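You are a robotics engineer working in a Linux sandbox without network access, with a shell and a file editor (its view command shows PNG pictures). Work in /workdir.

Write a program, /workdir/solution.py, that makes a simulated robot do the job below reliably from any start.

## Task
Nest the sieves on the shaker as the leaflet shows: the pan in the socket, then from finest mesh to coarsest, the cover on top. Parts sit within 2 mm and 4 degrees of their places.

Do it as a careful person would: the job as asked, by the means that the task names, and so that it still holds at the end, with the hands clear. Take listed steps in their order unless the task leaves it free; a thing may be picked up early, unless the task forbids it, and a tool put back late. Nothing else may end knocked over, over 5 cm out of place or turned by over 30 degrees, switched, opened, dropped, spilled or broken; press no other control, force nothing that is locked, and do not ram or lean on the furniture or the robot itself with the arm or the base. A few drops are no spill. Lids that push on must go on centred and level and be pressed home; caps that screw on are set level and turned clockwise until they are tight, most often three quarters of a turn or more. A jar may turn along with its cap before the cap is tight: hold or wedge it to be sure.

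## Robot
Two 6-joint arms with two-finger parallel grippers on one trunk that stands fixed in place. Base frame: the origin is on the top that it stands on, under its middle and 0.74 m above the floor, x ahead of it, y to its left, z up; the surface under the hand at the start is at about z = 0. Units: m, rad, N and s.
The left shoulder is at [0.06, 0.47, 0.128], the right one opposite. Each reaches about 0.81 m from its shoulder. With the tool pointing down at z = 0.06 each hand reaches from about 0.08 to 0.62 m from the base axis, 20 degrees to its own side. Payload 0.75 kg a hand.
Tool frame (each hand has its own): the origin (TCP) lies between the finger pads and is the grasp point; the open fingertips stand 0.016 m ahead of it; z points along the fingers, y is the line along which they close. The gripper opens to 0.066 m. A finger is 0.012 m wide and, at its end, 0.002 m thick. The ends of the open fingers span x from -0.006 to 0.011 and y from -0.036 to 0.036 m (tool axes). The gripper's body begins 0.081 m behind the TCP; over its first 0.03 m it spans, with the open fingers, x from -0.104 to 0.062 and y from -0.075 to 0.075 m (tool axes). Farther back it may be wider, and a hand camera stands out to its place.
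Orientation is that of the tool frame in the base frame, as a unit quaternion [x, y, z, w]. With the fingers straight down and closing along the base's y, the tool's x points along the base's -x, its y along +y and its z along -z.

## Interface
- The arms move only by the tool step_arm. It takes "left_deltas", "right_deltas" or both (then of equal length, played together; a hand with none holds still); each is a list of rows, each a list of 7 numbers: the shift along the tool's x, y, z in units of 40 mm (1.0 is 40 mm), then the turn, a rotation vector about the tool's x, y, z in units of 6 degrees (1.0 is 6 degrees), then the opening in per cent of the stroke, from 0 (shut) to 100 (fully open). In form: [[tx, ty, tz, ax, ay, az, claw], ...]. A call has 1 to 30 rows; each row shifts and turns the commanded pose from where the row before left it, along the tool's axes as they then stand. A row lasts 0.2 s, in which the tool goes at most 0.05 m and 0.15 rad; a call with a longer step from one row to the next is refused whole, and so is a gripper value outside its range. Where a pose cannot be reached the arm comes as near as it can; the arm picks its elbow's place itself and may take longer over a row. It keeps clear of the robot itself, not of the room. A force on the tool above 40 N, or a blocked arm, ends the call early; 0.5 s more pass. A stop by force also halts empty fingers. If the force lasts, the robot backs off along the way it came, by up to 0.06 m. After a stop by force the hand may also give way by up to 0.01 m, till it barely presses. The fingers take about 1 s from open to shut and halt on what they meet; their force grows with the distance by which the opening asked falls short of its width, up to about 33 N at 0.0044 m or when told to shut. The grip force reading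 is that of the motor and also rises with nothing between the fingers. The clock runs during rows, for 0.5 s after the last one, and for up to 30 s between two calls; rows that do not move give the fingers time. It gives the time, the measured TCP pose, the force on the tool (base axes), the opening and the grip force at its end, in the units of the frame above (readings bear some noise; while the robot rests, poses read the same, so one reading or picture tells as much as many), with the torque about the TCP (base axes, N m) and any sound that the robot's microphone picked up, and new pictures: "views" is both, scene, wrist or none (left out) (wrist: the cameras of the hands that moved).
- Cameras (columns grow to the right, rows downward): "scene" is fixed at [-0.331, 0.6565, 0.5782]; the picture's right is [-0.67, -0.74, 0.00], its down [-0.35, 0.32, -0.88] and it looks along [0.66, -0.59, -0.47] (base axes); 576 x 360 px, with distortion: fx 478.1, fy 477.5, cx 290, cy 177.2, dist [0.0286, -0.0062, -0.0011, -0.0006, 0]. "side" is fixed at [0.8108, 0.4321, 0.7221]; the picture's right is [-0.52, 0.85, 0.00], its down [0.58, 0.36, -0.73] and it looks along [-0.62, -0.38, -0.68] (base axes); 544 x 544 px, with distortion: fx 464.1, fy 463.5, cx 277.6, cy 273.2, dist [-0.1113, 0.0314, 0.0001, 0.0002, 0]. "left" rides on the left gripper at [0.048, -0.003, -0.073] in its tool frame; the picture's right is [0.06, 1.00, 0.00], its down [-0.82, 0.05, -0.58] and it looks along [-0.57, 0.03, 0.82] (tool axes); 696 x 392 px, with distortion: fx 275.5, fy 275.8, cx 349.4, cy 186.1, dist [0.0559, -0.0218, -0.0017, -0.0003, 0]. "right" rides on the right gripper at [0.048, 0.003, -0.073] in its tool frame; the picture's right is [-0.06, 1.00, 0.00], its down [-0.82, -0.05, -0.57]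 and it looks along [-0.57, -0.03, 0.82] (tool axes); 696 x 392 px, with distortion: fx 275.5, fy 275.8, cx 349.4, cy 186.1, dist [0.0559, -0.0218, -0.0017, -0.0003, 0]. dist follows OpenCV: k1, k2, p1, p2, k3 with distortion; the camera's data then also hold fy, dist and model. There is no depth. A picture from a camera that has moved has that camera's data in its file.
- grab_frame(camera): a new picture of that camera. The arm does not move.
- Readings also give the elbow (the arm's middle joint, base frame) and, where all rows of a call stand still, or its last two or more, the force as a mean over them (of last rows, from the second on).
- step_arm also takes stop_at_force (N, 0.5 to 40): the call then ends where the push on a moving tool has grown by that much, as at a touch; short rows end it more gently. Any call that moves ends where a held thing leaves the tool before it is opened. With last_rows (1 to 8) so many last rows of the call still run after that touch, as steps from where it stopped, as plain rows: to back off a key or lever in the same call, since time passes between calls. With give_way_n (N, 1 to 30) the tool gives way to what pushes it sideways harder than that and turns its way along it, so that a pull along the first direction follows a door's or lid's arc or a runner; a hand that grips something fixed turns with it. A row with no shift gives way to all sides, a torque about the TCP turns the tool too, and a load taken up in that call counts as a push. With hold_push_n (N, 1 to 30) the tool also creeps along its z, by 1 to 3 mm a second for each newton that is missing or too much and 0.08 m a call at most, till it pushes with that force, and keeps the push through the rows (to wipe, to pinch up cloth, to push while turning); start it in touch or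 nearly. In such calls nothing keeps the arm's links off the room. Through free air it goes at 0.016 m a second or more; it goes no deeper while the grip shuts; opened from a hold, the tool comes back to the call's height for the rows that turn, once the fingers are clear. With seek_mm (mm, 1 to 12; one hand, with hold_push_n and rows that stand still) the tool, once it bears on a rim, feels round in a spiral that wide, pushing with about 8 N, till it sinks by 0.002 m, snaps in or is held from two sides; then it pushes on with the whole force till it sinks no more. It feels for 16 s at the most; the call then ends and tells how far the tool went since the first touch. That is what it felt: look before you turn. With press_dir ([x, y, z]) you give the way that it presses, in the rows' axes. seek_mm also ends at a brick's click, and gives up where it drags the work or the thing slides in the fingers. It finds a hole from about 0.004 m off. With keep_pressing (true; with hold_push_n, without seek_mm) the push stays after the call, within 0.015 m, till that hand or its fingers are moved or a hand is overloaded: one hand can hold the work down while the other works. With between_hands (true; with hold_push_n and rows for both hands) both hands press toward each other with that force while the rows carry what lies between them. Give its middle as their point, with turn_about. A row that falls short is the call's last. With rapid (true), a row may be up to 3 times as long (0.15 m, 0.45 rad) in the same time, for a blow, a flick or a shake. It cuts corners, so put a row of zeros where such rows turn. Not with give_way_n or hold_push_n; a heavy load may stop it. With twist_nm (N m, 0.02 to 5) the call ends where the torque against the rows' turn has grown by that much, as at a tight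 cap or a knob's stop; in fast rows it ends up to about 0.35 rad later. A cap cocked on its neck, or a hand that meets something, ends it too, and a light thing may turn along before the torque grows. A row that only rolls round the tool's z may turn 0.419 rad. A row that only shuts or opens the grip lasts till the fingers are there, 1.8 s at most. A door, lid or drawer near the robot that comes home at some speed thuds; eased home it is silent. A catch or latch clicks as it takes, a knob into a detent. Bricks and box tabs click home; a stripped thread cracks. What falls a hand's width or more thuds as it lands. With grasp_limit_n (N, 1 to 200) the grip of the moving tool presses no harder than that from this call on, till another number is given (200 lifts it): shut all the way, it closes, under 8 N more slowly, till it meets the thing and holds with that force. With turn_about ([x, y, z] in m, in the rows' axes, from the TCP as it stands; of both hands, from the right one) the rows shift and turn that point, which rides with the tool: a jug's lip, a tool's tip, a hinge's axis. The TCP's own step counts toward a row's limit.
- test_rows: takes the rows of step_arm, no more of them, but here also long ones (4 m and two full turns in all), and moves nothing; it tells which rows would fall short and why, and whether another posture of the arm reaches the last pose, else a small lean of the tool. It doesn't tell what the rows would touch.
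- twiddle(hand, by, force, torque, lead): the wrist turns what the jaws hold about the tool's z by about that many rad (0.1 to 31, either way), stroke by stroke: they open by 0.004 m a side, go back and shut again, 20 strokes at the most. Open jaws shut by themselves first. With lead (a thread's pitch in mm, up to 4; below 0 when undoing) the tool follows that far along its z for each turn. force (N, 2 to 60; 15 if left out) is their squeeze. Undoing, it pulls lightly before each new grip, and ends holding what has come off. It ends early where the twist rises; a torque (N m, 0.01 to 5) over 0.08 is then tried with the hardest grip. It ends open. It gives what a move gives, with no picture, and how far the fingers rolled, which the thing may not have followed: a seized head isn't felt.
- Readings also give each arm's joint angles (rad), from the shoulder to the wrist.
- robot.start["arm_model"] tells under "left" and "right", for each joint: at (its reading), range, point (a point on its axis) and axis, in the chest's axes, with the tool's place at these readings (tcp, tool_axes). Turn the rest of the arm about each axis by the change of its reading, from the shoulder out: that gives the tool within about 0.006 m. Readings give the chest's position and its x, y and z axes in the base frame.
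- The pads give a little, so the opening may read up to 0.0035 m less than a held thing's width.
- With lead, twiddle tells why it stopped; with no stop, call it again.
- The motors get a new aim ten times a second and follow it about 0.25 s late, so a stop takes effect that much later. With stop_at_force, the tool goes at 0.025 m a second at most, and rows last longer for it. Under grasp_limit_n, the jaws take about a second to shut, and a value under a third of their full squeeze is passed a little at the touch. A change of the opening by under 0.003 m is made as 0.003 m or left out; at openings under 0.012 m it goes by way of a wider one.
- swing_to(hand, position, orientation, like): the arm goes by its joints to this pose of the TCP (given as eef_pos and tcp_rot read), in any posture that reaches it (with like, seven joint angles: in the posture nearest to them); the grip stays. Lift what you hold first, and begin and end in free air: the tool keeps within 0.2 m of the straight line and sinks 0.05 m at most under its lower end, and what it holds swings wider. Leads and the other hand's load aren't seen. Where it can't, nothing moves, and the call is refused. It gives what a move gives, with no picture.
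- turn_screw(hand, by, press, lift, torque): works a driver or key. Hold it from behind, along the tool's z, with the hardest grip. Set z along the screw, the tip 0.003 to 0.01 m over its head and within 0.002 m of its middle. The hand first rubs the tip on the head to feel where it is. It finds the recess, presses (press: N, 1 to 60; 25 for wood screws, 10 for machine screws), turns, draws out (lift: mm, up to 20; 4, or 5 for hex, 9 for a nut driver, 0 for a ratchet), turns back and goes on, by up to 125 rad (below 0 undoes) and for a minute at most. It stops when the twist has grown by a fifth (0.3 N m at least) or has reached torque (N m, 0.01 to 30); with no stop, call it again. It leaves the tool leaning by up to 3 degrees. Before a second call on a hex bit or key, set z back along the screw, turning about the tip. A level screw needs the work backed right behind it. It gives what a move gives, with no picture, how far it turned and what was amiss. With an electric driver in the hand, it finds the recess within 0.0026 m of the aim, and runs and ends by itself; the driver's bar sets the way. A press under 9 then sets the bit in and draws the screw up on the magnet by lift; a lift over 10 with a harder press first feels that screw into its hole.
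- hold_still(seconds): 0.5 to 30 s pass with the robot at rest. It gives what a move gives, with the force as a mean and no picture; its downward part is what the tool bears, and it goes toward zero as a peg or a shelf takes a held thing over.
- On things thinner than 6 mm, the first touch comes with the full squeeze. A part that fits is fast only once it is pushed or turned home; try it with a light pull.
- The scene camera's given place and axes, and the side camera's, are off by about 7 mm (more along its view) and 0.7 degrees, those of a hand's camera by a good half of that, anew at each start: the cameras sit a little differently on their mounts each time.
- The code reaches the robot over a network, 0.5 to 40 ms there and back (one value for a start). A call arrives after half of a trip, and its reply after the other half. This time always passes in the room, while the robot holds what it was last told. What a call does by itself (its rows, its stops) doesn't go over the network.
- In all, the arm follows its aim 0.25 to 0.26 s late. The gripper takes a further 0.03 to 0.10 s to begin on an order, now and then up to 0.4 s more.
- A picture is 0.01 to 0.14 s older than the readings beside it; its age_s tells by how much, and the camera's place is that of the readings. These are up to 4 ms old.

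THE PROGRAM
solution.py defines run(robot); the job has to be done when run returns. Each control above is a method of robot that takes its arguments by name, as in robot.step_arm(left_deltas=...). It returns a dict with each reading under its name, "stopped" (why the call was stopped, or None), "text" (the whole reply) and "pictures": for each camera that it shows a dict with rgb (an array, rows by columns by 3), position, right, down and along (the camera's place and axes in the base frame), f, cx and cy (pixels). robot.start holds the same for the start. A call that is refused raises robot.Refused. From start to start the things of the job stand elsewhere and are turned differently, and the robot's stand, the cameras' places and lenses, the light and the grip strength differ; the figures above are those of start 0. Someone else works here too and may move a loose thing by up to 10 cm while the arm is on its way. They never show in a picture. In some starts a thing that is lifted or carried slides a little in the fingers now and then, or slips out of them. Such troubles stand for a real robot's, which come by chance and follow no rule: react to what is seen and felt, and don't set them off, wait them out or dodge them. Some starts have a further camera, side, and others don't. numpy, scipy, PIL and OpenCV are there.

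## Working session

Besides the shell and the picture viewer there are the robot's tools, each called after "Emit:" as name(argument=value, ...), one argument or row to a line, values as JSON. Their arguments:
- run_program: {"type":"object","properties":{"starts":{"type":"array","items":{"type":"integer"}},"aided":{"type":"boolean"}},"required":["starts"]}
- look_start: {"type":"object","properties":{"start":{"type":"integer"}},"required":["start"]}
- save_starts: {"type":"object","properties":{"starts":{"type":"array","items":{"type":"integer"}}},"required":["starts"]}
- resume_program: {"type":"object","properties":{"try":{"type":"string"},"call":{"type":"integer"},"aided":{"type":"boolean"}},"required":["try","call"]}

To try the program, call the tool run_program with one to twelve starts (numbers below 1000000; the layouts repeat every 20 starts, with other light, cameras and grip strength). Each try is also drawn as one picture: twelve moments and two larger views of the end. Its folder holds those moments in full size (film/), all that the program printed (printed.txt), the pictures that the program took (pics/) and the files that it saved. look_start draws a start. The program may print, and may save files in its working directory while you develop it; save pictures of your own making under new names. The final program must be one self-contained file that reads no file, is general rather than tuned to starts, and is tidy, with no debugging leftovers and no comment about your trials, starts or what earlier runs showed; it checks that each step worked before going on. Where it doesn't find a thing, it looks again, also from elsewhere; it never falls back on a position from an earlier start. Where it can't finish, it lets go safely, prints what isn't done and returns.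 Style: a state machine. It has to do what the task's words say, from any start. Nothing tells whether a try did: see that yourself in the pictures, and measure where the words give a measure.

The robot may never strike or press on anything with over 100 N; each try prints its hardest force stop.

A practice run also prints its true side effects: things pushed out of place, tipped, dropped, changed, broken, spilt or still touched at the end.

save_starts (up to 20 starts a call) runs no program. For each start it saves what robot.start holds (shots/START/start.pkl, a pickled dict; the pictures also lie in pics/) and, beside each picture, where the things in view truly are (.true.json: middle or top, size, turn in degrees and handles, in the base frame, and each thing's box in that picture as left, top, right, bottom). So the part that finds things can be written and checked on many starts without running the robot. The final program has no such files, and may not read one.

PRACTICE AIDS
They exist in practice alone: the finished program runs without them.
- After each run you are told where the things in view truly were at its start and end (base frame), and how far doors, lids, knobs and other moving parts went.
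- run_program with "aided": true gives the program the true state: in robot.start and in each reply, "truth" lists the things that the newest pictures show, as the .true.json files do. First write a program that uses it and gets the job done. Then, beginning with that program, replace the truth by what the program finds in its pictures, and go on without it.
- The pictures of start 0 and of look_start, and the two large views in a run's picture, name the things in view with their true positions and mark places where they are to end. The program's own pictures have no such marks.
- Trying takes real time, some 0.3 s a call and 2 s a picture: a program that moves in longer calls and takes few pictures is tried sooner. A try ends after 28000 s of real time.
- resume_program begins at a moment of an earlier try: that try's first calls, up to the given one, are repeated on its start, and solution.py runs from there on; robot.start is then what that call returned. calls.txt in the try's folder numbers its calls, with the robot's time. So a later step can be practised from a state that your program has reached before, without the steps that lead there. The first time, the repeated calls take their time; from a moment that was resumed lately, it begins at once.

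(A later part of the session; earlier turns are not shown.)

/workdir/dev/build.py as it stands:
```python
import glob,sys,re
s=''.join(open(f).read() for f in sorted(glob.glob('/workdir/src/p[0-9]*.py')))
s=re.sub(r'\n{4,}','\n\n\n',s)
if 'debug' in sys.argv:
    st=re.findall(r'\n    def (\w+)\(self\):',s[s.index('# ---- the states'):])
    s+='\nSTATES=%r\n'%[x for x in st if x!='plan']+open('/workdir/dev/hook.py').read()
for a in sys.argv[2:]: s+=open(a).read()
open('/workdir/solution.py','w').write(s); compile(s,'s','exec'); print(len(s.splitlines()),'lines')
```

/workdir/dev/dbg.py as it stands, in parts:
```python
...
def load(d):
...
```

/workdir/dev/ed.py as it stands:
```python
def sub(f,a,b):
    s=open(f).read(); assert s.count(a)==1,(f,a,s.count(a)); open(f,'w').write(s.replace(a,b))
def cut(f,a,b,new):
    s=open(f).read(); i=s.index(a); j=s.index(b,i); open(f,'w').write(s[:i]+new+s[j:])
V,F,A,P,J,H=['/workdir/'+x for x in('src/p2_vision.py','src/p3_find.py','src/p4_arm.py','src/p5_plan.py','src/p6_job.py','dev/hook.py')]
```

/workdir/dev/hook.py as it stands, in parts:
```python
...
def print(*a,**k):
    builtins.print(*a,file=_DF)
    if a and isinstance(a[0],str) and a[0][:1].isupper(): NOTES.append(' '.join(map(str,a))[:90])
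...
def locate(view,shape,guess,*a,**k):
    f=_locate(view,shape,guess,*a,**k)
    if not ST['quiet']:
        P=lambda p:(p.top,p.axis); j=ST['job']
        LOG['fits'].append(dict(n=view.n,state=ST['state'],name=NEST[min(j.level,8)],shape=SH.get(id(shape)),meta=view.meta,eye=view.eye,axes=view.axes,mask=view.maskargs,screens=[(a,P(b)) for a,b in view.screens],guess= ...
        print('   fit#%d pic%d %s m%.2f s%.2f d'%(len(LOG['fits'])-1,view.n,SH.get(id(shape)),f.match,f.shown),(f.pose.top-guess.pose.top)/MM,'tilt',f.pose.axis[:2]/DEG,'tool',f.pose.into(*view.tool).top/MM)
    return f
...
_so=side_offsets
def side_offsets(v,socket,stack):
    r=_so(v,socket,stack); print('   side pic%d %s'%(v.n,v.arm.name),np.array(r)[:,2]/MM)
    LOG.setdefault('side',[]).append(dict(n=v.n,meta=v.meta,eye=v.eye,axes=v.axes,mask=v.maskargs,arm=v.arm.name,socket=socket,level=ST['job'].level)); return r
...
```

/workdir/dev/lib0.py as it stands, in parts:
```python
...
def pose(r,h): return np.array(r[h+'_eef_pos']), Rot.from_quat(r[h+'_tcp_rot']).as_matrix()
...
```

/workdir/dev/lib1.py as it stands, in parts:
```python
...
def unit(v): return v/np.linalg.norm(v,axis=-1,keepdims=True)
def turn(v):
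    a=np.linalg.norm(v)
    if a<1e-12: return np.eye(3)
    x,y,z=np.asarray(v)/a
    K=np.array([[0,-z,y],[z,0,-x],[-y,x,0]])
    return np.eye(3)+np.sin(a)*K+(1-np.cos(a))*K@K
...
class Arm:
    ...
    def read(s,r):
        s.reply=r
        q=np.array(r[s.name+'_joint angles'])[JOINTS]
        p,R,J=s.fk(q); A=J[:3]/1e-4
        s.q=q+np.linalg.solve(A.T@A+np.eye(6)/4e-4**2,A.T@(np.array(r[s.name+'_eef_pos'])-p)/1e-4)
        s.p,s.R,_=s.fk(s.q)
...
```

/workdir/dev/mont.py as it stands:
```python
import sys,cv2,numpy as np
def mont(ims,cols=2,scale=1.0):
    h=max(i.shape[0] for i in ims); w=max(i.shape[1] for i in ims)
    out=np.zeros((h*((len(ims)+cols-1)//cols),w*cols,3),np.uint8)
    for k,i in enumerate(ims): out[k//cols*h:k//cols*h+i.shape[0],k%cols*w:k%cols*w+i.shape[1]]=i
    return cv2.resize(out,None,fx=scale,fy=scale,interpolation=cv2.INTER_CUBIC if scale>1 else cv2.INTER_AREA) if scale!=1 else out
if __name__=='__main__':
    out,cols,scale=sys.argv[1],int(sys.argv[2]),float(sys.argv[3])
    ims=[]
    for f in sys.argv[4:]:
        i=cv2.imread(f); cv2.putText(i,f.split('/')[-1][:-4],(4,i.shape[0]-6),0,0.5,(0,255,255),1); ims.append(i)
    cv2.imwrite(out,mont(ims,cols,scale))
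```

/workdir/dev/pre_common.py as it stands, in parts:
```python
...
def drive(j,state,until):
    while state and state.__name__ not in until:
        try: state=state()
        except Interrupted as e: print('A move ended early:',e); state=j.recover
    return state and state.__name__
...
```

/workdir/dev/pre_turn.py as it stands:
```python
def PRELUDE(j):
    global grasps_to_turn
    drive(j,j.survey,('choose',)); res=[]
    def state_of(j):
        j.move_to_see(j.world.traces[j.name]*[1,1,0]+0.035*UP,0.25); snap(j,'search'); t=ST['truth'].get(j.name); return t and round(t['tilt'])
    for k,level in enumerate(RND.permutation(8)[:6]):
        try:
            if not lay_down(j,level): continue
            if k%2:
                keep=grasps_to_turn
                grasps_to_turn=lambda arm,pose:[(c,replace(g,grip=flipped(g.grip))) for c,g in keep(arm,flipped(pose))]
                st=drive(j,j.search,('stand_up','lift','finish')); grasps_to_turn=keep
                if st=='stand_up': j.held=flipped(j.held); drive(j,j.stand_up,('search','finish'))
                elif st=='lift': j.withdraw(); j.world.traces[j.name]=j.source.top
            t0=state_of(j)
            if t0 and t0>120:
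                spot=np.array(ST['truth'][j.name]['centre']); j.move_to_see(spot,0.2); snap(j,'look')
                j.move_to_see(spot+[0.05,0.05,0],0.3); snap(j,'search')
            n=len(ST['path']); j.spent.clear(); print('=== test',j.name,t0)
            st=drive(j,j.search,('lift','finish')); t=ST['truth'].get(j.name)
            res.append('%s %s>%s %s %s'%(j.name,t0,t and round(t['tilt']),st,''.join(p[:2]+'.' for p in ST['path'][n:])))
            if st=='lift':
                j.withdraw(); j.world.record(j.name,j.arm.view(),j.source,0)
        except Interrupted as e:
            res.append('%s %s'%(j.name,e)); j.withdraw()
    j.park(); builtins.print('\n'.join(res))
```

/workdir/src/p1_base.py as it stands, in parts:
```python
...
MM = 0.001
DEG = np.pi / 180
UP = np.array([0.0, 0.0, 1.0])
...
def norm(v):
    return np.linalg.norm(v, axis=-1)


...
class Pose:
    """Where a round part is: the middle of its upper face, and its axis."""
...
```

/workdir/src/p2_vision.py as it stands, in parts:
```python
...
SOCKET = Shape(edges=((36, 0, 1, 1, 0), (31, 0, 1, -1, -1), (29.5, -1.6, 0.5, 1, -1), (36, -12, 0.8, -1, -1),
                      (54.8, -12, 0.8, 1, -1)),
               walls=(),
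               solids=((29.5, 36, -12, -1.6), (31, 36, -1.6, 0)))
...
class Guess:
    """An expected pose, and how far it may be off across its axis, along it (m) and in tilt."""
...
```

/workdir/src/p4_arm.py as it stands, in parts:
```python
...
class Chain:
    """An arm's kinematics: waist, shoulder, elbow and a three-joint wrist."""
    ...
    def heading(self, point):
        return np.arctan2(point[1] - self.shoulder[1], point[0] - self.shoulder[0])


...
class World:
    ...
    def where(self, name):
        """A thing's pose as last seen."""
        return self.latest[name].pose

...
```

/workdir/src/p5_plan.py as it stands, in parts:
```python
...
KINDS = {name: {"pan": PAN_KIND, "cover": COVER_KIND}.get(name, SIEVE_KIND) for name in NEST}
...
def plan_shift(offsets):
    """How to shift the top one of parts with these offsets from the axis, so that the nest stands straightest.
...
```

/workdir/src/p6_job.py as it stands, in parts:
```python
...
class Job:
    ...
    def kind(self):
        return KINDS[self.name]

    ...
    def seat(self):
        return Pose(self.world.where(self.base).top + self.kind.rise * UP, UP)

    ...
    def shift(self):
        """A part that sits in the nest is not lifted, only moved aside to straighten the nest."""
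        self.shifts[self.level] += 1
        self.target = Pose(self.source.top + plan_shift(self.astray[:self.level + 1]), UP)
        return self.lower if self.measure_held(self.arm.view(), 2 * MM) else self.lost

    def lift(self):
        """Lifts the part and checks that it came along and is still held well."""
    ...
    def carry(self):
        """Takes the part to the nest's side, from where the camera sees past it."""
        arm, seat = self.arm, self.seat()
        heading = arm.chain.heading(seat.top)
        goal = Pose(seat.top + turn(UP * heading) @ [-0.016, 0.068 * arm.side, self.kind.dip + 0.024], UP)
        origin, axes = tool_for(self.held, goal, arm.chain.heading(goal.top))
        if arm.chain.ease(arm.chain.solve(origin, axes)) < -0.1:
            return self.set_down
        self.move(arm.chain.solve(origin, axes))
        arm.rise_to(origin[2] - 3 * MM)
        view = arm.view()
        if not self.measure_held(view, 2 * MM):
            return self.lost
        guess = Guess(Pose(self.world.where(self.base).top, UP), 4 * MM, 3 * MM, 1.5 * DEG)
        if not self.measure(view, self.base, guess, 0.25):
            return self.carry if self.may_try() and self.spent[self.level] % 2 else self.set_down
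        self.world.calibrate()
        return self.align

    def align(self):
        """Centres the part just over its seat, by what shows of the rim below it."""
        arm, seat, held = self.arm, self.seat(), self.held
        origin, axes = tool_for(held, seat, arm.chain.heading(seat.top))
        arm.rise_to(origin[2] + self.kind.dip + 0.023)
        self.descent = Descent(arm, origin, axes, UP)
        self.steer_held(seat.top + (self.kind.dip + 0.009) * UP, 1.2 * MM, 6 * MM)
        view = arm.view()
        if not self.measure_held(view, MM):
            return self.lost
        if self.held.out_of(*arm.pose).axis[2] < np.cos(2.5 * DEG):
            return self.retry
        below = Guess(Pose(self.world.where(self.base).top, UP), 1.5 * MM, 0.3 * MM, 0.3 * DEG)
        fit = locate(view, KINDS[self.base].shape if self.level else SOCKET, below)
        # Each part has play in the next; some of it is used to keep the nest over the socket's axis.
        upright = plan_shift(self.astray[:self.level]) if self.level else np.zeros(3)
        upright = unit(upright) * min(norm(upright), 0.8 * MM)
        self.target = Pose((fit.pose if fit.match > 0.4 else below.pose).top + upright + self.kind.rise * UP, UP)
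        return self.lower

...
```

```bash
cd /workdir; cat > tmp/e.py <<'E'
import sys; sys.path.insert(0,'dev')
from ed import *
sub(J,'''        heading = arm.chain.heading(seat.top)
        goal = Pose(seat.top + turn(UP * heading) @ [-0.016, 0.068 * arm.side, self.kind.dip + 0.024], UP)
''','''        # The more the tool leans, the farther back it has to stand for the camera to see the whole rim.
        aside = [min(0.05 * self.held.axis[0], -0.016), 0.068 * arm.side, self.kind.dip + 0.024]
        goal = Pose(seat.top + turn(UP * arm.chain.heading(seat.top)) @ aside, UP)
''')
cut(J,'''        below = Guess(Pose(self.world.where(self.base).top, UP), 1.5 * MM''','''        return self.lower

    def lower''','''        below = locate_rim(view, KINDS[self.base].shape if self.level else SOCKET, self.world.where(self.base).top)
        # Each part has play in the next; some of it is used to keep the nest over the socket's axis.
        upright = plan_shift(self.astray[:self.level]) if self.level else np.zeros(3)
        self.target = Pose(below + unit(upright) * min(norm(upright), 0.8 * MM) + self.kind.rise * UP, UP)
''')
sub(F,'''def side_offsets(''','''def locate_rim(view, shape, top):
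    """Corrects the top of a level, half hidden rim; it keeps its height unless another fits clearly better."""
    kept, freed = (locate(view, shape, Guess(Pose(top, UP), across * MM, along * MM, 0.3 * DEG))
                   for across, along in ((1.5, 0.3), (2.5, 2)))
    fit = freed if freed.match > kept.match + 0.06 else kept
    return fit.pose.top if fit.match > 0.42 else top


def side_offsets(''')
sub('dev/pre_turn.py',"    drive(j,j.survey,('choose',)); res=[]\n","    drive(j,j.survey,('choose',)); res=[]\n    j.seat=lambda: Pose(j.world.where('socket').top+0.05*UP,UP)\n")
sub('dev/pre_turn.py',"if k%2:","if k%3<2:")
E
python3 tmp/e.py; python3 dev/build.py debug dev/pre_common.py dev/pre_turn.py
```

```text
1755 lines
```

Emit:
run_program(
  starts=[5,8,11],
  aided=true,
)

```text
start 5: the program ran to its end; ended at 1622 s after 1084 calls; force stops 1, the hardest at 45 N; side effects: none; picture: runs/026_start5/film.png
truly, at the start (base frame, m): sieve shaker middle [0.35, -0.09, 0.042], turned -90.0 degrees; receiver pan middle [0.255, -0.346, 0.026], turned 142.0 degrees; purple test sieve middle [0.441, 0.16, 0.021], turned 177.0 degrees; blue test sieve middle [0.409, -0.264, 0.026], turned 53.0 degrees; green test sieve middle [0.27, 0.229, 0.026], turned -99.0 degrees; yellow test sieve middle [0.255, -0.231, 0.026], turned -149.0 degrees; orange test sieve middle [0.354, 0.141, 0.026], turned -1.0 degrees; red test sieve middle [0.372, 0.262, 0.026], turned 28.0 degrees; black test sieve middle [0.424, -0.389, 0.023], turned -86.0 degrees; sieve cover middle [0.266, 0.093, 0.024], turned 50.0 degrees; wide sieve board middle [0.33, 0.16, 0.005], turned -90.0 degrees; short sieve board middle [0.333, -0.308, 0.005], turned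 -94.0 degrees; sieve nest leaflet middle [0.59, 0.226, 0.133], turned -88.0 degrees
truly, at the end (base frame, m): sieve shaker middle [0.35, -0.09, 0.042], turned -90.0 degrees; receiver pan middle [0.237, -0.343, 0.026], turned 51.0 degrees; purple test sieve middle [0.442, 0.16, 0.021], turned 177.0 degrees; blue test sieve middle [0.399, -0.265, 0.026], turned 49.0 degrees; green test sieve middle [0.22, 0.217, 0.021], turned 26.0 degrees; yellow test sieve middle [0.179, -0.213, 0.016], turned -138.0 degrees; orange test sieve middle [0.318, 0.18, 0.026], turned -4.0 degrees; red test sieve middle [0.369, 0.258, 0.026], turned 131.0 degrees; black test sieve middle [0.343, -0.37, 0.026], turned -176.0 degrees; sieve cover middle [0.266, 0.093, 0.024], turned 50.0 degrees; short sieve board middle [0.321, -0.303, 0.005], turned -98.0 degrees; wide sieve board middle [0.33, 0.16, 0.005], turned -90.0 degrees; sieve nest leaflet middle [0.59, 0.226, 0.133], turned -88.0 degrees
green 180>14 lift se.ch.se.ch.re.wi.ch.re.wi.ch.re.wi.ch.re.wi.ch.re.wi.ch.se.ch.re.gr.st.se.ch.re.gr.
blue 180>0 lift se.ch.re.gr.st.re.in.ch.se.ch.re.gr.
red 90>0 lift se.ch.re.gr.st.se.ch.re.gr.
yellow 0>0 lift se.ch.re.gr.
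pan 90>0 lift se.ch.re.gr.st.re.in.ch.se.ch.re.gr.st.se.ch.re.gr.st.se.ch.re.gr.st.se.ch.re.gr.
orange 90>0 lift se.ch.re.gr.st.se.ch.re.gr.
END level 5 pics 139 cpu 360 {'search': 24, 'stand_up': 12, 'withdraw': 16, 'recover': 3, 'inspect': 2} ['A move ended early: stopped in row 1 (right hand): the force on the tool passed its limit ', 'A move ended early: the pose is out of reach', 'A move ended early: the pose is out of reach'] gauges None

start 8: the program ran to its end; ended at 1527 s after 1082 calls; force stops 0; side effects: none; picture: runs/026_start8/film.png
truly, at the start (base frame, m): sieve shaker middle [0.296, -0.052, 0.042], turned -90.0 degrees; receiver pan middle [0.201, -0.287, 0.026], turned 37.0 degrees; purple test sieve middle [0.166, 0.301, 0.022], turned -33.0 degrees; blue test sieve middle [0.333, -0.191, 0.026], turned 87.0 degrees; green test sieve middle [0.313, 0.302, 0.026], turned 129.0 degrees; yellow test sieve middle [0.237, -0.205, 0.026], turned -90.0 degrees; orange test sieve middle [0.312, 0.129, 0.026], turned -91.0 degrees; red test sieve middle [0.227, 0.218, 0.026], turned -91.0 degrees; black test sieve middle [0.359, -0.342, 0.022], turned -167.0 degrees; sieve cover middle [0.226, 0.13, 0.024], turned -91.0 degrees; sieve nest leaflet middle [0.505, 0.224, 0.133], turned -88.0 degrees; wide sieve board middle [0.27, 0.217, 0.005], turned -91.0 degrees; short sieve board middle [0.28, -0.25, 0.005], turned -90.0 degrees
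truly, at the end (base frame, m): sieve shaker middle [0.296, -0.052, 0.042], turned -90.0 degrees; receiver pan middle [0.143, -0.297, 0.016], turned 106.0 degrees; purple test sieve middle [0.166, 0.301, 0.022], turned -33.0 degrees; blue test sieve middle [0.32, -0.179, 0.026], turned 90.0 degrees; green test sieve middle [0.311, 0.3, 0.026], turned -78.0 degrees; yellow test sieve middle [0.357, -0.358, 0.017], turned -43.0 degrees; orange test sieve middle [0.298, 0.136, 0.026], turned -2.0 degrees; red test sieve middle [0.19, 0.218, 0.026], turned 43.0 degrees; black test sieve middle [0.286, -0.27, 0.026], turned -61.0 degrees; sieve cover middle [0.226, 0.13, 0.024], turned -91.0 degrees; wide sieve board middle [0.27, 0.217, 0.005], turned -91.0 degrees; short sieve board middle [0.27, -0.24, 0.005], turned -87.0 degrees; sieve nest leaflet middle [0.505, 0.224, 0.133], turned -88.0 degrees
green 180>0 lift se.ch.re.wi.ch.se.ch.re.gr.st.re.in.ch.se.ch.re.gr.st.se.ch.re.gr.
black 180>0 lift se.ch.re.gr.st.se.ch.re.gr.st.se.ch.re.gr.
red 90>0 lift se.ch.re.gr.st.se.ch.re.gr.
yellow 167>3 lift se.ch.re.gr.st.se.ch.se.ch.re.gr.st.se.ch.re.gr.st.se.ch.re.gr.
pan 0>0 lift se.ch.re.gr.
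orange 90>0 lift se.ch.re.gr.st.se.ch.re.gr.
END level 5 pics 128 cpu 308 {'withdraw': 10, 'search': 21, 'stand_up': 12, 'recover': 2, 'inspect': 2} ['A move ended early: the pose is out of reach', 'A move ended early: the pose is out of reach'] gauges None

start 11: the program ran to its end; ended at 1452 s after 961 calls; force stops 0; side effects: none; picture: runs/026_start11/film.png
truly, at the start (base frame, m): sieve shaker middle [0.34, -0.039, 0.042], turned 106.0 degrees; receiver pan middle [0.283, -0.333, 0.026], turned -179.0 degrees; purple test sieve middle [0.39, 0.249, 0.026], turned 31.0 degrees; blue test sieve middle [0.349, -0.207, 0.026], turned 0.0 degrees; green test sieve middle [0.229, 0.289, 0.023], turned -97.0 degrees; yellow test sieve middle [0.257, -0.253, 0.026], turned 84.0 degrees; orange test sieve middle [0.409, 0.115, 0.026], turned 47.0 degrees; red test sieve middle [0.287, 0.21, 0.026], turned -90.0 degrees; black test sieve middle [0.378, -0.305, 0.026], turned -94.0 degrees; sieve cover middle [0.287, 0.122, 0.024], turned -90.0 degrees; wide sieve board middle [0.33, 0.21, 0.005], turned -90.0 degrees; short sieve board middle [0.338, -0.257, 0.005], turned -94.0 degrees; sieve nest leaflet middle [0.581, 0.259, 0.133], turned -92.0 degrees
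truly, at the end (base frame, m): sieve shaker middle [0.34, -0.039, 0.042], turned 106.0 degrees; receiver pan middle [0.264, -0.299, 0.039], turned 100.0 degrees; purple test sieve middle [0.391, 0.249, 0.026], turned 31.0 degrees; blue test sieve middle [0.356, -0.199, 0.026], turned -5.0 degrees; green test sieve middle [0.201, 0.329, 0.016], turned -100.0 degrees; yellow test sieve middle [0.191, -0.202, 0.016], turned 31.0 degrees; orange test sieve middle [0.4, 0.086, 0.026], turned -160.0 degrees; red test sieve middle [0.249, 0.208, 0.026], turned -9.0 degrees; black test sieve middle [0.352, -0.343, 0.026], turned -110.0 degrees; sieve cover middle [0.287, 0.122, 0.024], turned -90.0 degrees; short sieve board middle [0.339, -0.256, 0.005], turned -94.0 degrees; wide sieve board middle [0.33, 0.21, 0.005], turned -90.0 degrees; sieve nest leaflet middle [0.581, 0.259, 0.133], turned -92.0 degrees
green 0>0 lift se.ch.re.gr.
red 180>0 lift se.ch.re.gr.st.re.in.ch.se.ch.re.gr.
red 90>0 lift se.ch.re.gr.st.se.ch.re.gr.
yellow 0>0 lift se.ch.re.gr.
pan 90>90 finish se.ch.re.gr.st.se.ch.re.gr.st.se.ch.re.gr.st.se.ch.re.gr.st.se.ch.re.gr.st.se.ch.re.gr.st.se.ch.re.wi.ch.
orange 0>0 lift se.ch.re.gr.
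END level 5 pics 114 cpu 336 {'search': 18, 'withdraw': 9, 'stand_up': 10, 'recover': 2, 'inspect': 1, 'lost': 1} ['A move ended early: the pose is out of reach', 'A move ended early: stopped in row 27 (right hand): the held thing left the tool; the comm', 'The pan part has left the fingers.'] gauges None
```

```bash
cd /workdir; for r in 026_start5 026_start8 026_start11; do grep -B7 'out of reach' runs/$r/debug.txt | cut -c1-150; done | head -60; grep -n -i 'out of reach' runs/026_start11/calls.txt | cut -c1-600 | head -3; grep -B8 'force on the tool' runs/026_start5/debug.txt | cut -c1-150; grep -n '^===\|force on' runs/026_start5/debug.txt | cut -c1-80
```

```text
     nudge dq [  0.  22.   3.  12. -10. -26.] got [ 0.5 -0.1 -6.9] lag [-2.  4.  4. 13. -1. -9.] 
     nudge dq [  0.  21.   4.  12. -10. -26.] got [ 1.7 -1.  -3.6] lag [ 0.  8.  6.  6. -5. -7.] 
     nudge dq [  0.   9.   8.   7.  -7. -17.] got [ 0.4 -0.3 -1.1] lag [  3.  11.  11.   3. -12. -12.] 
     nudge dq [  1.   6.   8.   4.  -6. -13.] got [ 0.3  0.1 -0.9] lag [  6.  13.  12. -11. -15.  -2.] 
     nudge dq [ 1.  4.  7. -0. -5. -8.] got [ 0.3 -0.2 -1.1] lag [  6.  17.  13. -22. -12.   2.] 
     nudge dq [ 1.  2.  7. -3. -3. -4.] got [-0.6 -0.5 -1.4] lag [  7.  18.  16. -27.  -8.   5.] 
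     nudge dq [ 3.  0.  5. -3. -2.  0.] got [-2.4  1.2 -2. ] lag [  9.  16.  15. -26.  -7.   4.] 
A move ended early: the pose is out of reach
--
     nudge dq [  6.   8.   3.  14.  -1. -15.] got [ 0.1  0.2 -1.2] lag [  2.  32.   1.  14.  -0. -29.] 
     nudge dq [  4.   5.   2.   8.   0. -10.] got [ 0.9  0.9 -0.3] lag [ -1.  33.   3.   6.  -1. -30.] 
     nudge dq [-3.  4.  3. -0.  3. -8.] got [-0.1  0.1 -0.3] lag [ -3.  34.   4.  -1.  -1. -33.] 
     nudge dq [-2.  4.  2. -1.  2. -7.] got [-0.3  0.2  0. ] lag [ -4.  37.   4.  -8.  -4. -27.] 
     nudge dq [-2.  5.  1. -3.  1. -4.] got [-0.4 -0.1 -0.2] lag [ -2.  39.   4.  -8.  -7. -28.] 
     nudge dq [ 1.  5.  0.  0. -1. -4.] got [-0.   0.  -0.2] lag [ -2.  42.   4. -11.  -9. -23.] 
     nudge dq [ 1.  5.  0.  0. -1. -3.] got [ 0.1  0.2 -0.8] lag [ -1.  39.   3. -19. -15.  -6.] 
A move ended early: the pose is out of reach
     nudge dq [-3.  7.  1.  2.  1. -8.] got [-0.5 -0.  -1.2] lag [ -1.  29.   5. -15. -19. -20.] 
     nudge dq [-2.  4.  0.  0. -1. -7.] got [ 0.   0.  -0.1] lag [ -2.  32.   5. -15. -20. -24.] 
     nudge dq [-2.  4.  0.  0. -1. -6.] got [ 0.1  0.  -0.3] lag [ -2.  34.   6. -16. -21. -21.] 
     nudge dq [-2.  4.  0. -1. -1. -4.] got [-0. -0. -0.] lag [ -2.  37.   6. -14. -24. -23.] 
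     nudge dq [-2.  4.  0. -1. -1. -4.] got [ 0.1  0.1 -0.1] lag [ -2.  39.   7. -13. -25. -27.] 
     nudge dq [-1.  4.  0.  0. -1. -4.] got [-0.2  0.3 -0. ] lag [  0.  42.   8.  -8. -27. -27.] 
     nudge dq [ 1.  4.  0.  2. -2. -3.] got [ 0.3  0.  -0.3] lag [ -1.  45.   7. -17. -27. -14.] 
A move ended early: the pose is out of reach
--
     nudge dq [ -4.   8.   6.   8.   5. -17.] got [-0.1  0.2 -0.9] lag [ -3.  23.  12. -18.   7.  -6.] 
     nudge dq [-3.  6.  5.  1.  4. -9.] got [-0.1 -0.2 -0.1] lag [ -1.  24.  15. -22.   3.  -2.] 
     nudge dq [-3.  5.  4. -1.  2. -6.] got [-1.  -0.6 -1. ] lag [ -2.  26.  17. -25.   3.  -3.] 
     nudge dq [-3.  5.  1. -5.  2. -0.] got [-1.  -0.2 -0.5] lag [  0.  29.  17. -22.  -1.  -5.] 
     nudge dq [-0.  5.  0.  3. -0. -5.] got [ 0.2  0.  -0.5] lag [  2.  29.  17. -23.  -5.   0.] 
     nudge dq [-0.  4.  0.  1. -1. -2.] got [ 0.1  0.2 -0.7] lag [  1.  32.  18. -21.  -2.  -9.] 
     nudge dq [-0.  4.  0. -0. -0. -2.] got [-1.  -0.4 -1.4] lag [  4.  31.  17. -17.  -4. -15.] 
A move ended early: the pose is out of reach
     nudge dq [ -2.  20.   6.  39.   0. -49.] got [ 0.3  0.2 -5.8] lag [ -6.   9.   6. -12. -14.   5.] 
     nudge dq [ -3.  20.   7.  38.   1. -49.] got [-0.5 -0.  -6.1] lag [-10.  10.   6. -12. -10.  -1.] 
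     nudge dq [ -3.  22.   5.  38.   3. -49.] got [-0.4 -0.9 -6.4] lag [-10.  11.   6. -10.  -8.  -3.] 
     nudge dq [  1.  23.   4.  41.   2. -49.] got [ 2.7 -1.2 -1.9] lag [ -6.  16.  10. -17. -17.   8.] 
     nudge dq [  2.  15.  11.  34.   1. -40.] got [-0.8  0.8 -3.7] lag [ -5.  18.  13. -19. -21.  12.] 
     nudge dq [  1.   9.   6.  16.   0. -19.] got [-0.1  0.1 -0. ] lag [ -5.  26.  16. -15. -21.   5.] 
     nudge dq [  0.   9.   5.  13.   0. -16.] got [-0.5  0.1 -0.4] lag [ -4.  34.  15. -20. -24.  12.] 
A move ended early: the pose is out of reach
     nudge dq [  1.  11.  10.  -1. -23.  -0.] got [-0.1  0.1 -5.2] lag [  2.  12.   8. -19.  -8.  15.] 
     nudge dq [  0.  12.   8.  -0. -21.  -0.] got [ 0.4 -0.2 -5.7] lag [  2.  11.  11. -20. -11.  15.] 
     nudge dq [  1.  12.   9.  -1. -22.  -0.] got [-1.4  0.1 -6.3] lag [  1.  13.   7. -19. -10.  14.] 
     nudge dq [  0.  16.   4.  -0. -21.  -1.] got [ 1.4  0.2 -3.5] lag [  2.  18.  11. -21. -17.  18.] 
     nudge dq [ -0.  10.   7.  -1. -17.  -0.] got [ 0.3 -0.4 -1. ] lag [ -0.  27.  16. -17. -27.  12.] 
     nudge dq [  0.   8.   7.   0. -15.  -1.] got [ 0.2 -0.1 -2.3] lag [  0.  36.  12. -17. -20.  12.] 
     nudge dq [ 1.  6.  4.  0. -8. -0.] got [ 0.3  0.  -0.6] lag [  0.  43.  14. -16. -22.  12.] 
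     nudge dq [ 0.  5.  4.  0. -6. -0.] got [ 0.1 -0.  -0.1] lag [  1.  48.  17. -18. -25.  16.] 
A move ended early: stopped in row 1 (right hand): the force on the tool passed its limit at 45 N (the readings are from after the stop); the commande
125:=== test green 180
404:A move ended early: stopped in row 1 (right hand): the force on the tool pas
428:=== test black 180
581:=== test red 90
732:=== test yellow 0
882:=== test pan 90
1203:=== test orange 90
```

```bash
cd /workdir; sed -n '/=== test pan/,/=== test orange/p' runs/026_start11/debug.txt | grep -v 'nudge\|travel' | cut -c1-150 | head -70; python3 - <<'E'
import pickle
L=pickle.load(open('runs/026_start11/log.pkl','rb'))
print([(i+1,T['pan']['tilt']) for i,T in enumerate(L['truth']) if 'pan' in T][-45:])
E
```

```text
=== test pan 90
> search pan right try 0
   scan pic 74 {'blue': 0.78, 'yellow': 0.82, 'black': 0.79} True
   fallen pic 74 None
   scan pic 75 {'yellow': 0.85, 'blue': 0.81, 'black': 0.79} True
   fallen pic 75 None
   scan pic 76 {'yellow': 0.84, 'black': 0.75} True
   fallen pic 76 None
   scan pic 77 {'yellow': 0.82, 'black': 0.77} True
   fallen pic 77 None
   scan pic 78 {'black': 0.74} True
   fallen pic 78 None
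   scan pic 79 {'blue': 0.86} True
   fallen pic 79 ('m0.75', array([ 413.8, -304.4,   36.1]), array([96.3, 27. ,  1.4]))
> choose pan right try 1
   scan pic 80 {'blue': 0.86, 'black': 0.75} True
   fit#52 pic80 FALLEN_PAN m0.70 s1.00 d [-0.4 -0.8 -2. ] tilt [55.3 15.1] tool [-22.1   2.  101.8]
   fit#53 pic80 FALLEN_PAN m0.74 s1.00 d [-0.5 -0.6 -1.3] tilt [-55.3 -15.1] tool [  7.9   7.4 108.1]
   grasp cost 1.1 lean -20 swerve -191 offsets [ 1.  -0.2  0.  -1.2 -1.1  1.3]
> reach pan right try 2
   fit#54 pic81 FALLEN_PAN m0.66 s1.00 d [0.5 1.2 1.9] tilt [-55.2 -15.5] tool [-19.5  -1.3  51.4]
   fit#55 pic81 FALLEN_PAN m0.66 s1.00 d [0.2 1.3 2. ] tilt [55.2 15.3] tool [ 9.5 -1.4 61.5]
   fit#56 pic82 FALLEN_PAN m0.62 s1.00 d [-0.5 -0.4  1.8] tilt [-55.2 -15.4] tool [-19.1  -0.2  19.2]
   fit#57 pic82 FALLEN_PAN m0.63 s1.00 d [-0.9  0.2  1.3] tilt [55.3 15.1] tool [ 9.7 -1.  30. ]
> grip pan right try 2
   opening 0.0563
> stand_up pan right try 2
> search pan right try 2
   scan pic 83 {'blue': 0.78, 'yellow': 0.83, 'black': 0.73} True
   fallen pic 83 ('m0.89', array([ 268.6, -294.8,    3.2]), array([  4.9,   2.7, -99.8]))
> choose pan right try 3
   scan pic 84 {'blue': 0.76, 'yellow': 0.85} True
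   fit#58 pic84 FALLEN_PAN m0.87 s1.00 d [-0.9 -1.   1.7] tilt [ 1.9 -0.1] tool [-19.8   2.1 116.5]
   fit#59 pic84 FALLEN_PAN m0.47 s1.00 d [-0.4 -0.1  1.7] tilt [-1.9  0.1] tool [-13.6   2.8  86.1]
   grasp cost 0.2 lean -25 swerve 137 offsets [ 1.  -0.2  0.1 -1.2 -1.1  1.3]
> reach pan right try 4
   fit#60 pic85 FALLEN_PAN m0.86 s1.00 d [-0.4 -0.5  2.5] tilt [ 0.7 -2.6] tool [-11.9  -1.7  64.6]
   fit#61 pic85 FALLEN_PAN m0.45 s1.00 d [0.3 0.9 2.5] tilt [-0.3  2.7] tool [ 0.4 -2.6 36.1]
   fit#62 pic86 FALLEN_PAN m0.81 s1.00 d [-1.8 -1.   0.3] tilt [-2.5 -4.7] tool [-13.4   0.2  40.1]
   fit#63 pic86 FALLEN_PAN m0.43 s1.00 d [0.  0.3 0.2] tilt [3.2 5.7] tool [ 0.3 -1.2 12.3]
> grip pan right try 4
   opening 0.057
> stand_up pan right try 4
> search pan right try 4
   scan pic 87 {'yellow': 0.84, 'blue': 0.8, 'black': 0.76} True
   fallen pic 87 ('m0.72', array([ 260.9, -307.7,   35.3]), array([-36.1, -93.1,  -4.9]))
> choose pan right try 5
   scan pic 88 {'blue': 0.74, 'yellow': 0.83} True
   fit#64 pic88 FALLEN_PAN m0.69 s1.00 d [-1.3 -1.   2. ] tilt [-20.9 -53.4] tool [-18.6   3.9 114.3]
   fit#65 pic88 FALLEN_PAN m0.71 s1.00 d [-1.2 -1.   0.2] tilt [21.  53.3] tool [-45.3  19.2 109.9]
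   grasp cost 0.0 lean -25 swerve -150 offsets [ 1.  -0.2  0.1 -1.2 -1.1  1.3]
> reach pan right try 6
   fit#66 pic89 FALLEN_PAN m0.67 s1.00 d [0.4 1.2 1.2] tilt [-20.3 -53.6] tool [-21.7  -1.2  50. ]
   fit#67 pic89 FALLEN_PAN m0.69 s1.00 d [0.  1.3 1.7] tilt [20.3 53.6] tool [ 6.5 -1.4 62.9]
   fit#68 pic90 FALLEN_PAN m0.72 s1.00 d [-0.1  0.4  0.3] tilt [-20.5 -53.5] tool [-18.9  -0.3  19. ]
   fit#69 pic90 FALLEN_PAN m0.62 s1.00 d [-0.8  0.  -1.3] tilt [20.3 53.6] tool [ 7.9 -0.9 33.4]
> grip pan right try 6
   opening 0.057
> stand_up pan right try 6
> search pan right try 6
   scan pic 91 {'blue': 0.79, 'yellow': 0.83, 'black': 0.72} True
   fallen pic 91 ('m0.88', array([ 272.2, -294.5,    3.2]), array([  4.7,   3.1, -99.8]))
> choose pan right try 7
   scan pic 92 {'blue': 0.8, 'yellow': 0.85} True
   fit#70 pic92 FALLEN_PAN m0.87 s1.00 d [-0.1 -1.9  1.4] tilt [ 1.9 -0.1] tool [-19.5   2.6 114.9]
   fit#71 pic92 FALLEN_PAN m0.47 s1.00 d [ 0.4 -0.9  1.5] tilt [-1.9  0. ] tool [-13.3   3.3  84.4]
   grasp cost 0.2 lean -25 swerve 138 offsets [ 1.  -0.2  0.1 -1.2 -1.1  1.3]
> reach pan right try 8
   fit#72 pic93 FALLEN_PAN m0.85 s1.00 d [-0.8 -0.1  3. ] tilt [-0.1 -3. ] tool [-12.   -2.   63.7]
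   fit#73 pic93 FALLEN_PAN m0.44 s1.00 d [0.3 1.5 3. ] tilt [-0.1  3.5] tool [ 0.7 -3.2 35.4]
[(70, 90), (71, 90), (72, 90), (73, 90), (74, 90), (75, 90), (76, 90), (77, 90), (78, 90), (79, 90), (80, 90), (81, 90), (82, 90), (83, 180), (84, 180), (85, 180), (86, 180), (87, 90), (88, 90), (89, 90), (90, 90), (91, 180), (92, 180), (93, 180), (94, 180), (95, 90), (96, 90), (97, 90), (98, 90), (99, 180), (100, 180), (101, 180), (102, 180), (103, 90), (104, 90), (105, 90), (106, 90), (107, 90), (108, 90), (109, 90), (110, 90), (111, 90), (112, 90), (113, 90), (114, 90)]
```

```bash
cd /workdir; cat > dev/press.py <<'E'
exec(open('/workdir/dev/dbg.py').read())
from itertools import groupby
R={}
for run in sorted(sum([glob.glob(a) for a in sys.argv[1:]],[])):
    L=pickle.load(open(run+'/log.pkl','rb')); C={h:Chain(L['start'],h) for h in('left','right')}
    G=[(k,list(g)) for k,g in groupby(L['moves'],key=lambda m:m['state'])]
    for i,(k,g) in enumerate(G[:-1]):
        if k in('lower','reach','align','stand_up','set_down'):
            c=C[g[0]['arm']]; p=0; top=0; z=lambda q:c.pose(q)[0][2]/MM
            for m in g:
                dq=m['aim']-m['a0']
                if m['n']!=1 or abs(dq[[0,3,4,5]]).max()<1e-6: p=0; continue
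                p=max(p+z(m['a0'])-z(m['aim'])-(z(m['r0'])-z(m['read'])),0); top=max(top,p)
            R.setdefault((k,G[i+1][0]),[]).append(top)
for k,v in sorted(R.items()): print(k,len(v),np.percentile(v,[0,25,50,75,90,95,98,100]).round(1))
E
python3 dev/press.py 'runs/018*' 'runs/024*' 'runs/025*' 'runs/026*'; grep -n -i 'reach' runs/026_start11/calls.txt | head -3; tail -3 runs/026_start11/calls.txt | cut -c1-300
```

```text
('align', 'lower') 208 [ 0.   4.   5.2  6.2  6.9  8.  12.  16.6]
('align', 'retry') 1 [5.9 5.9 5.9 5.9 5.9 5.9 5.9 5.9]
('lower', 'release') 210 [ 0.   1.5  2.3  3.   4.2  4.9  6.1 14.7]
('lower', 'retry') 8 [ 7.7 11.4 12.2 13.6 14.8 14.9 15.  15. ]
('reach', 'grip') 294 [ 1.6  5.3  6.3  8.5 10.6 13.  14.8 19.6]
('reach', 'withdraw') 14 [0. 0. 0. 0. 0. 0. 0. 0.]
('set_down', 'inspect') 2 [ 6.  12.5 19.1 25.7 29.6 30.9 31.7 32.2]
('stand_up', 'recover') 7 [ 0.  10.7 12.7 17.5 22.5 22.9 23.2 23.3]
('stand_up', 'search') 27 [ 2.1  8.  11.8 13.  14.4 14.5 15.5 16.4]
959 1447.9 s step_arm
960 1447.9 s grab_frame
961 1452.4 s step_arm
```

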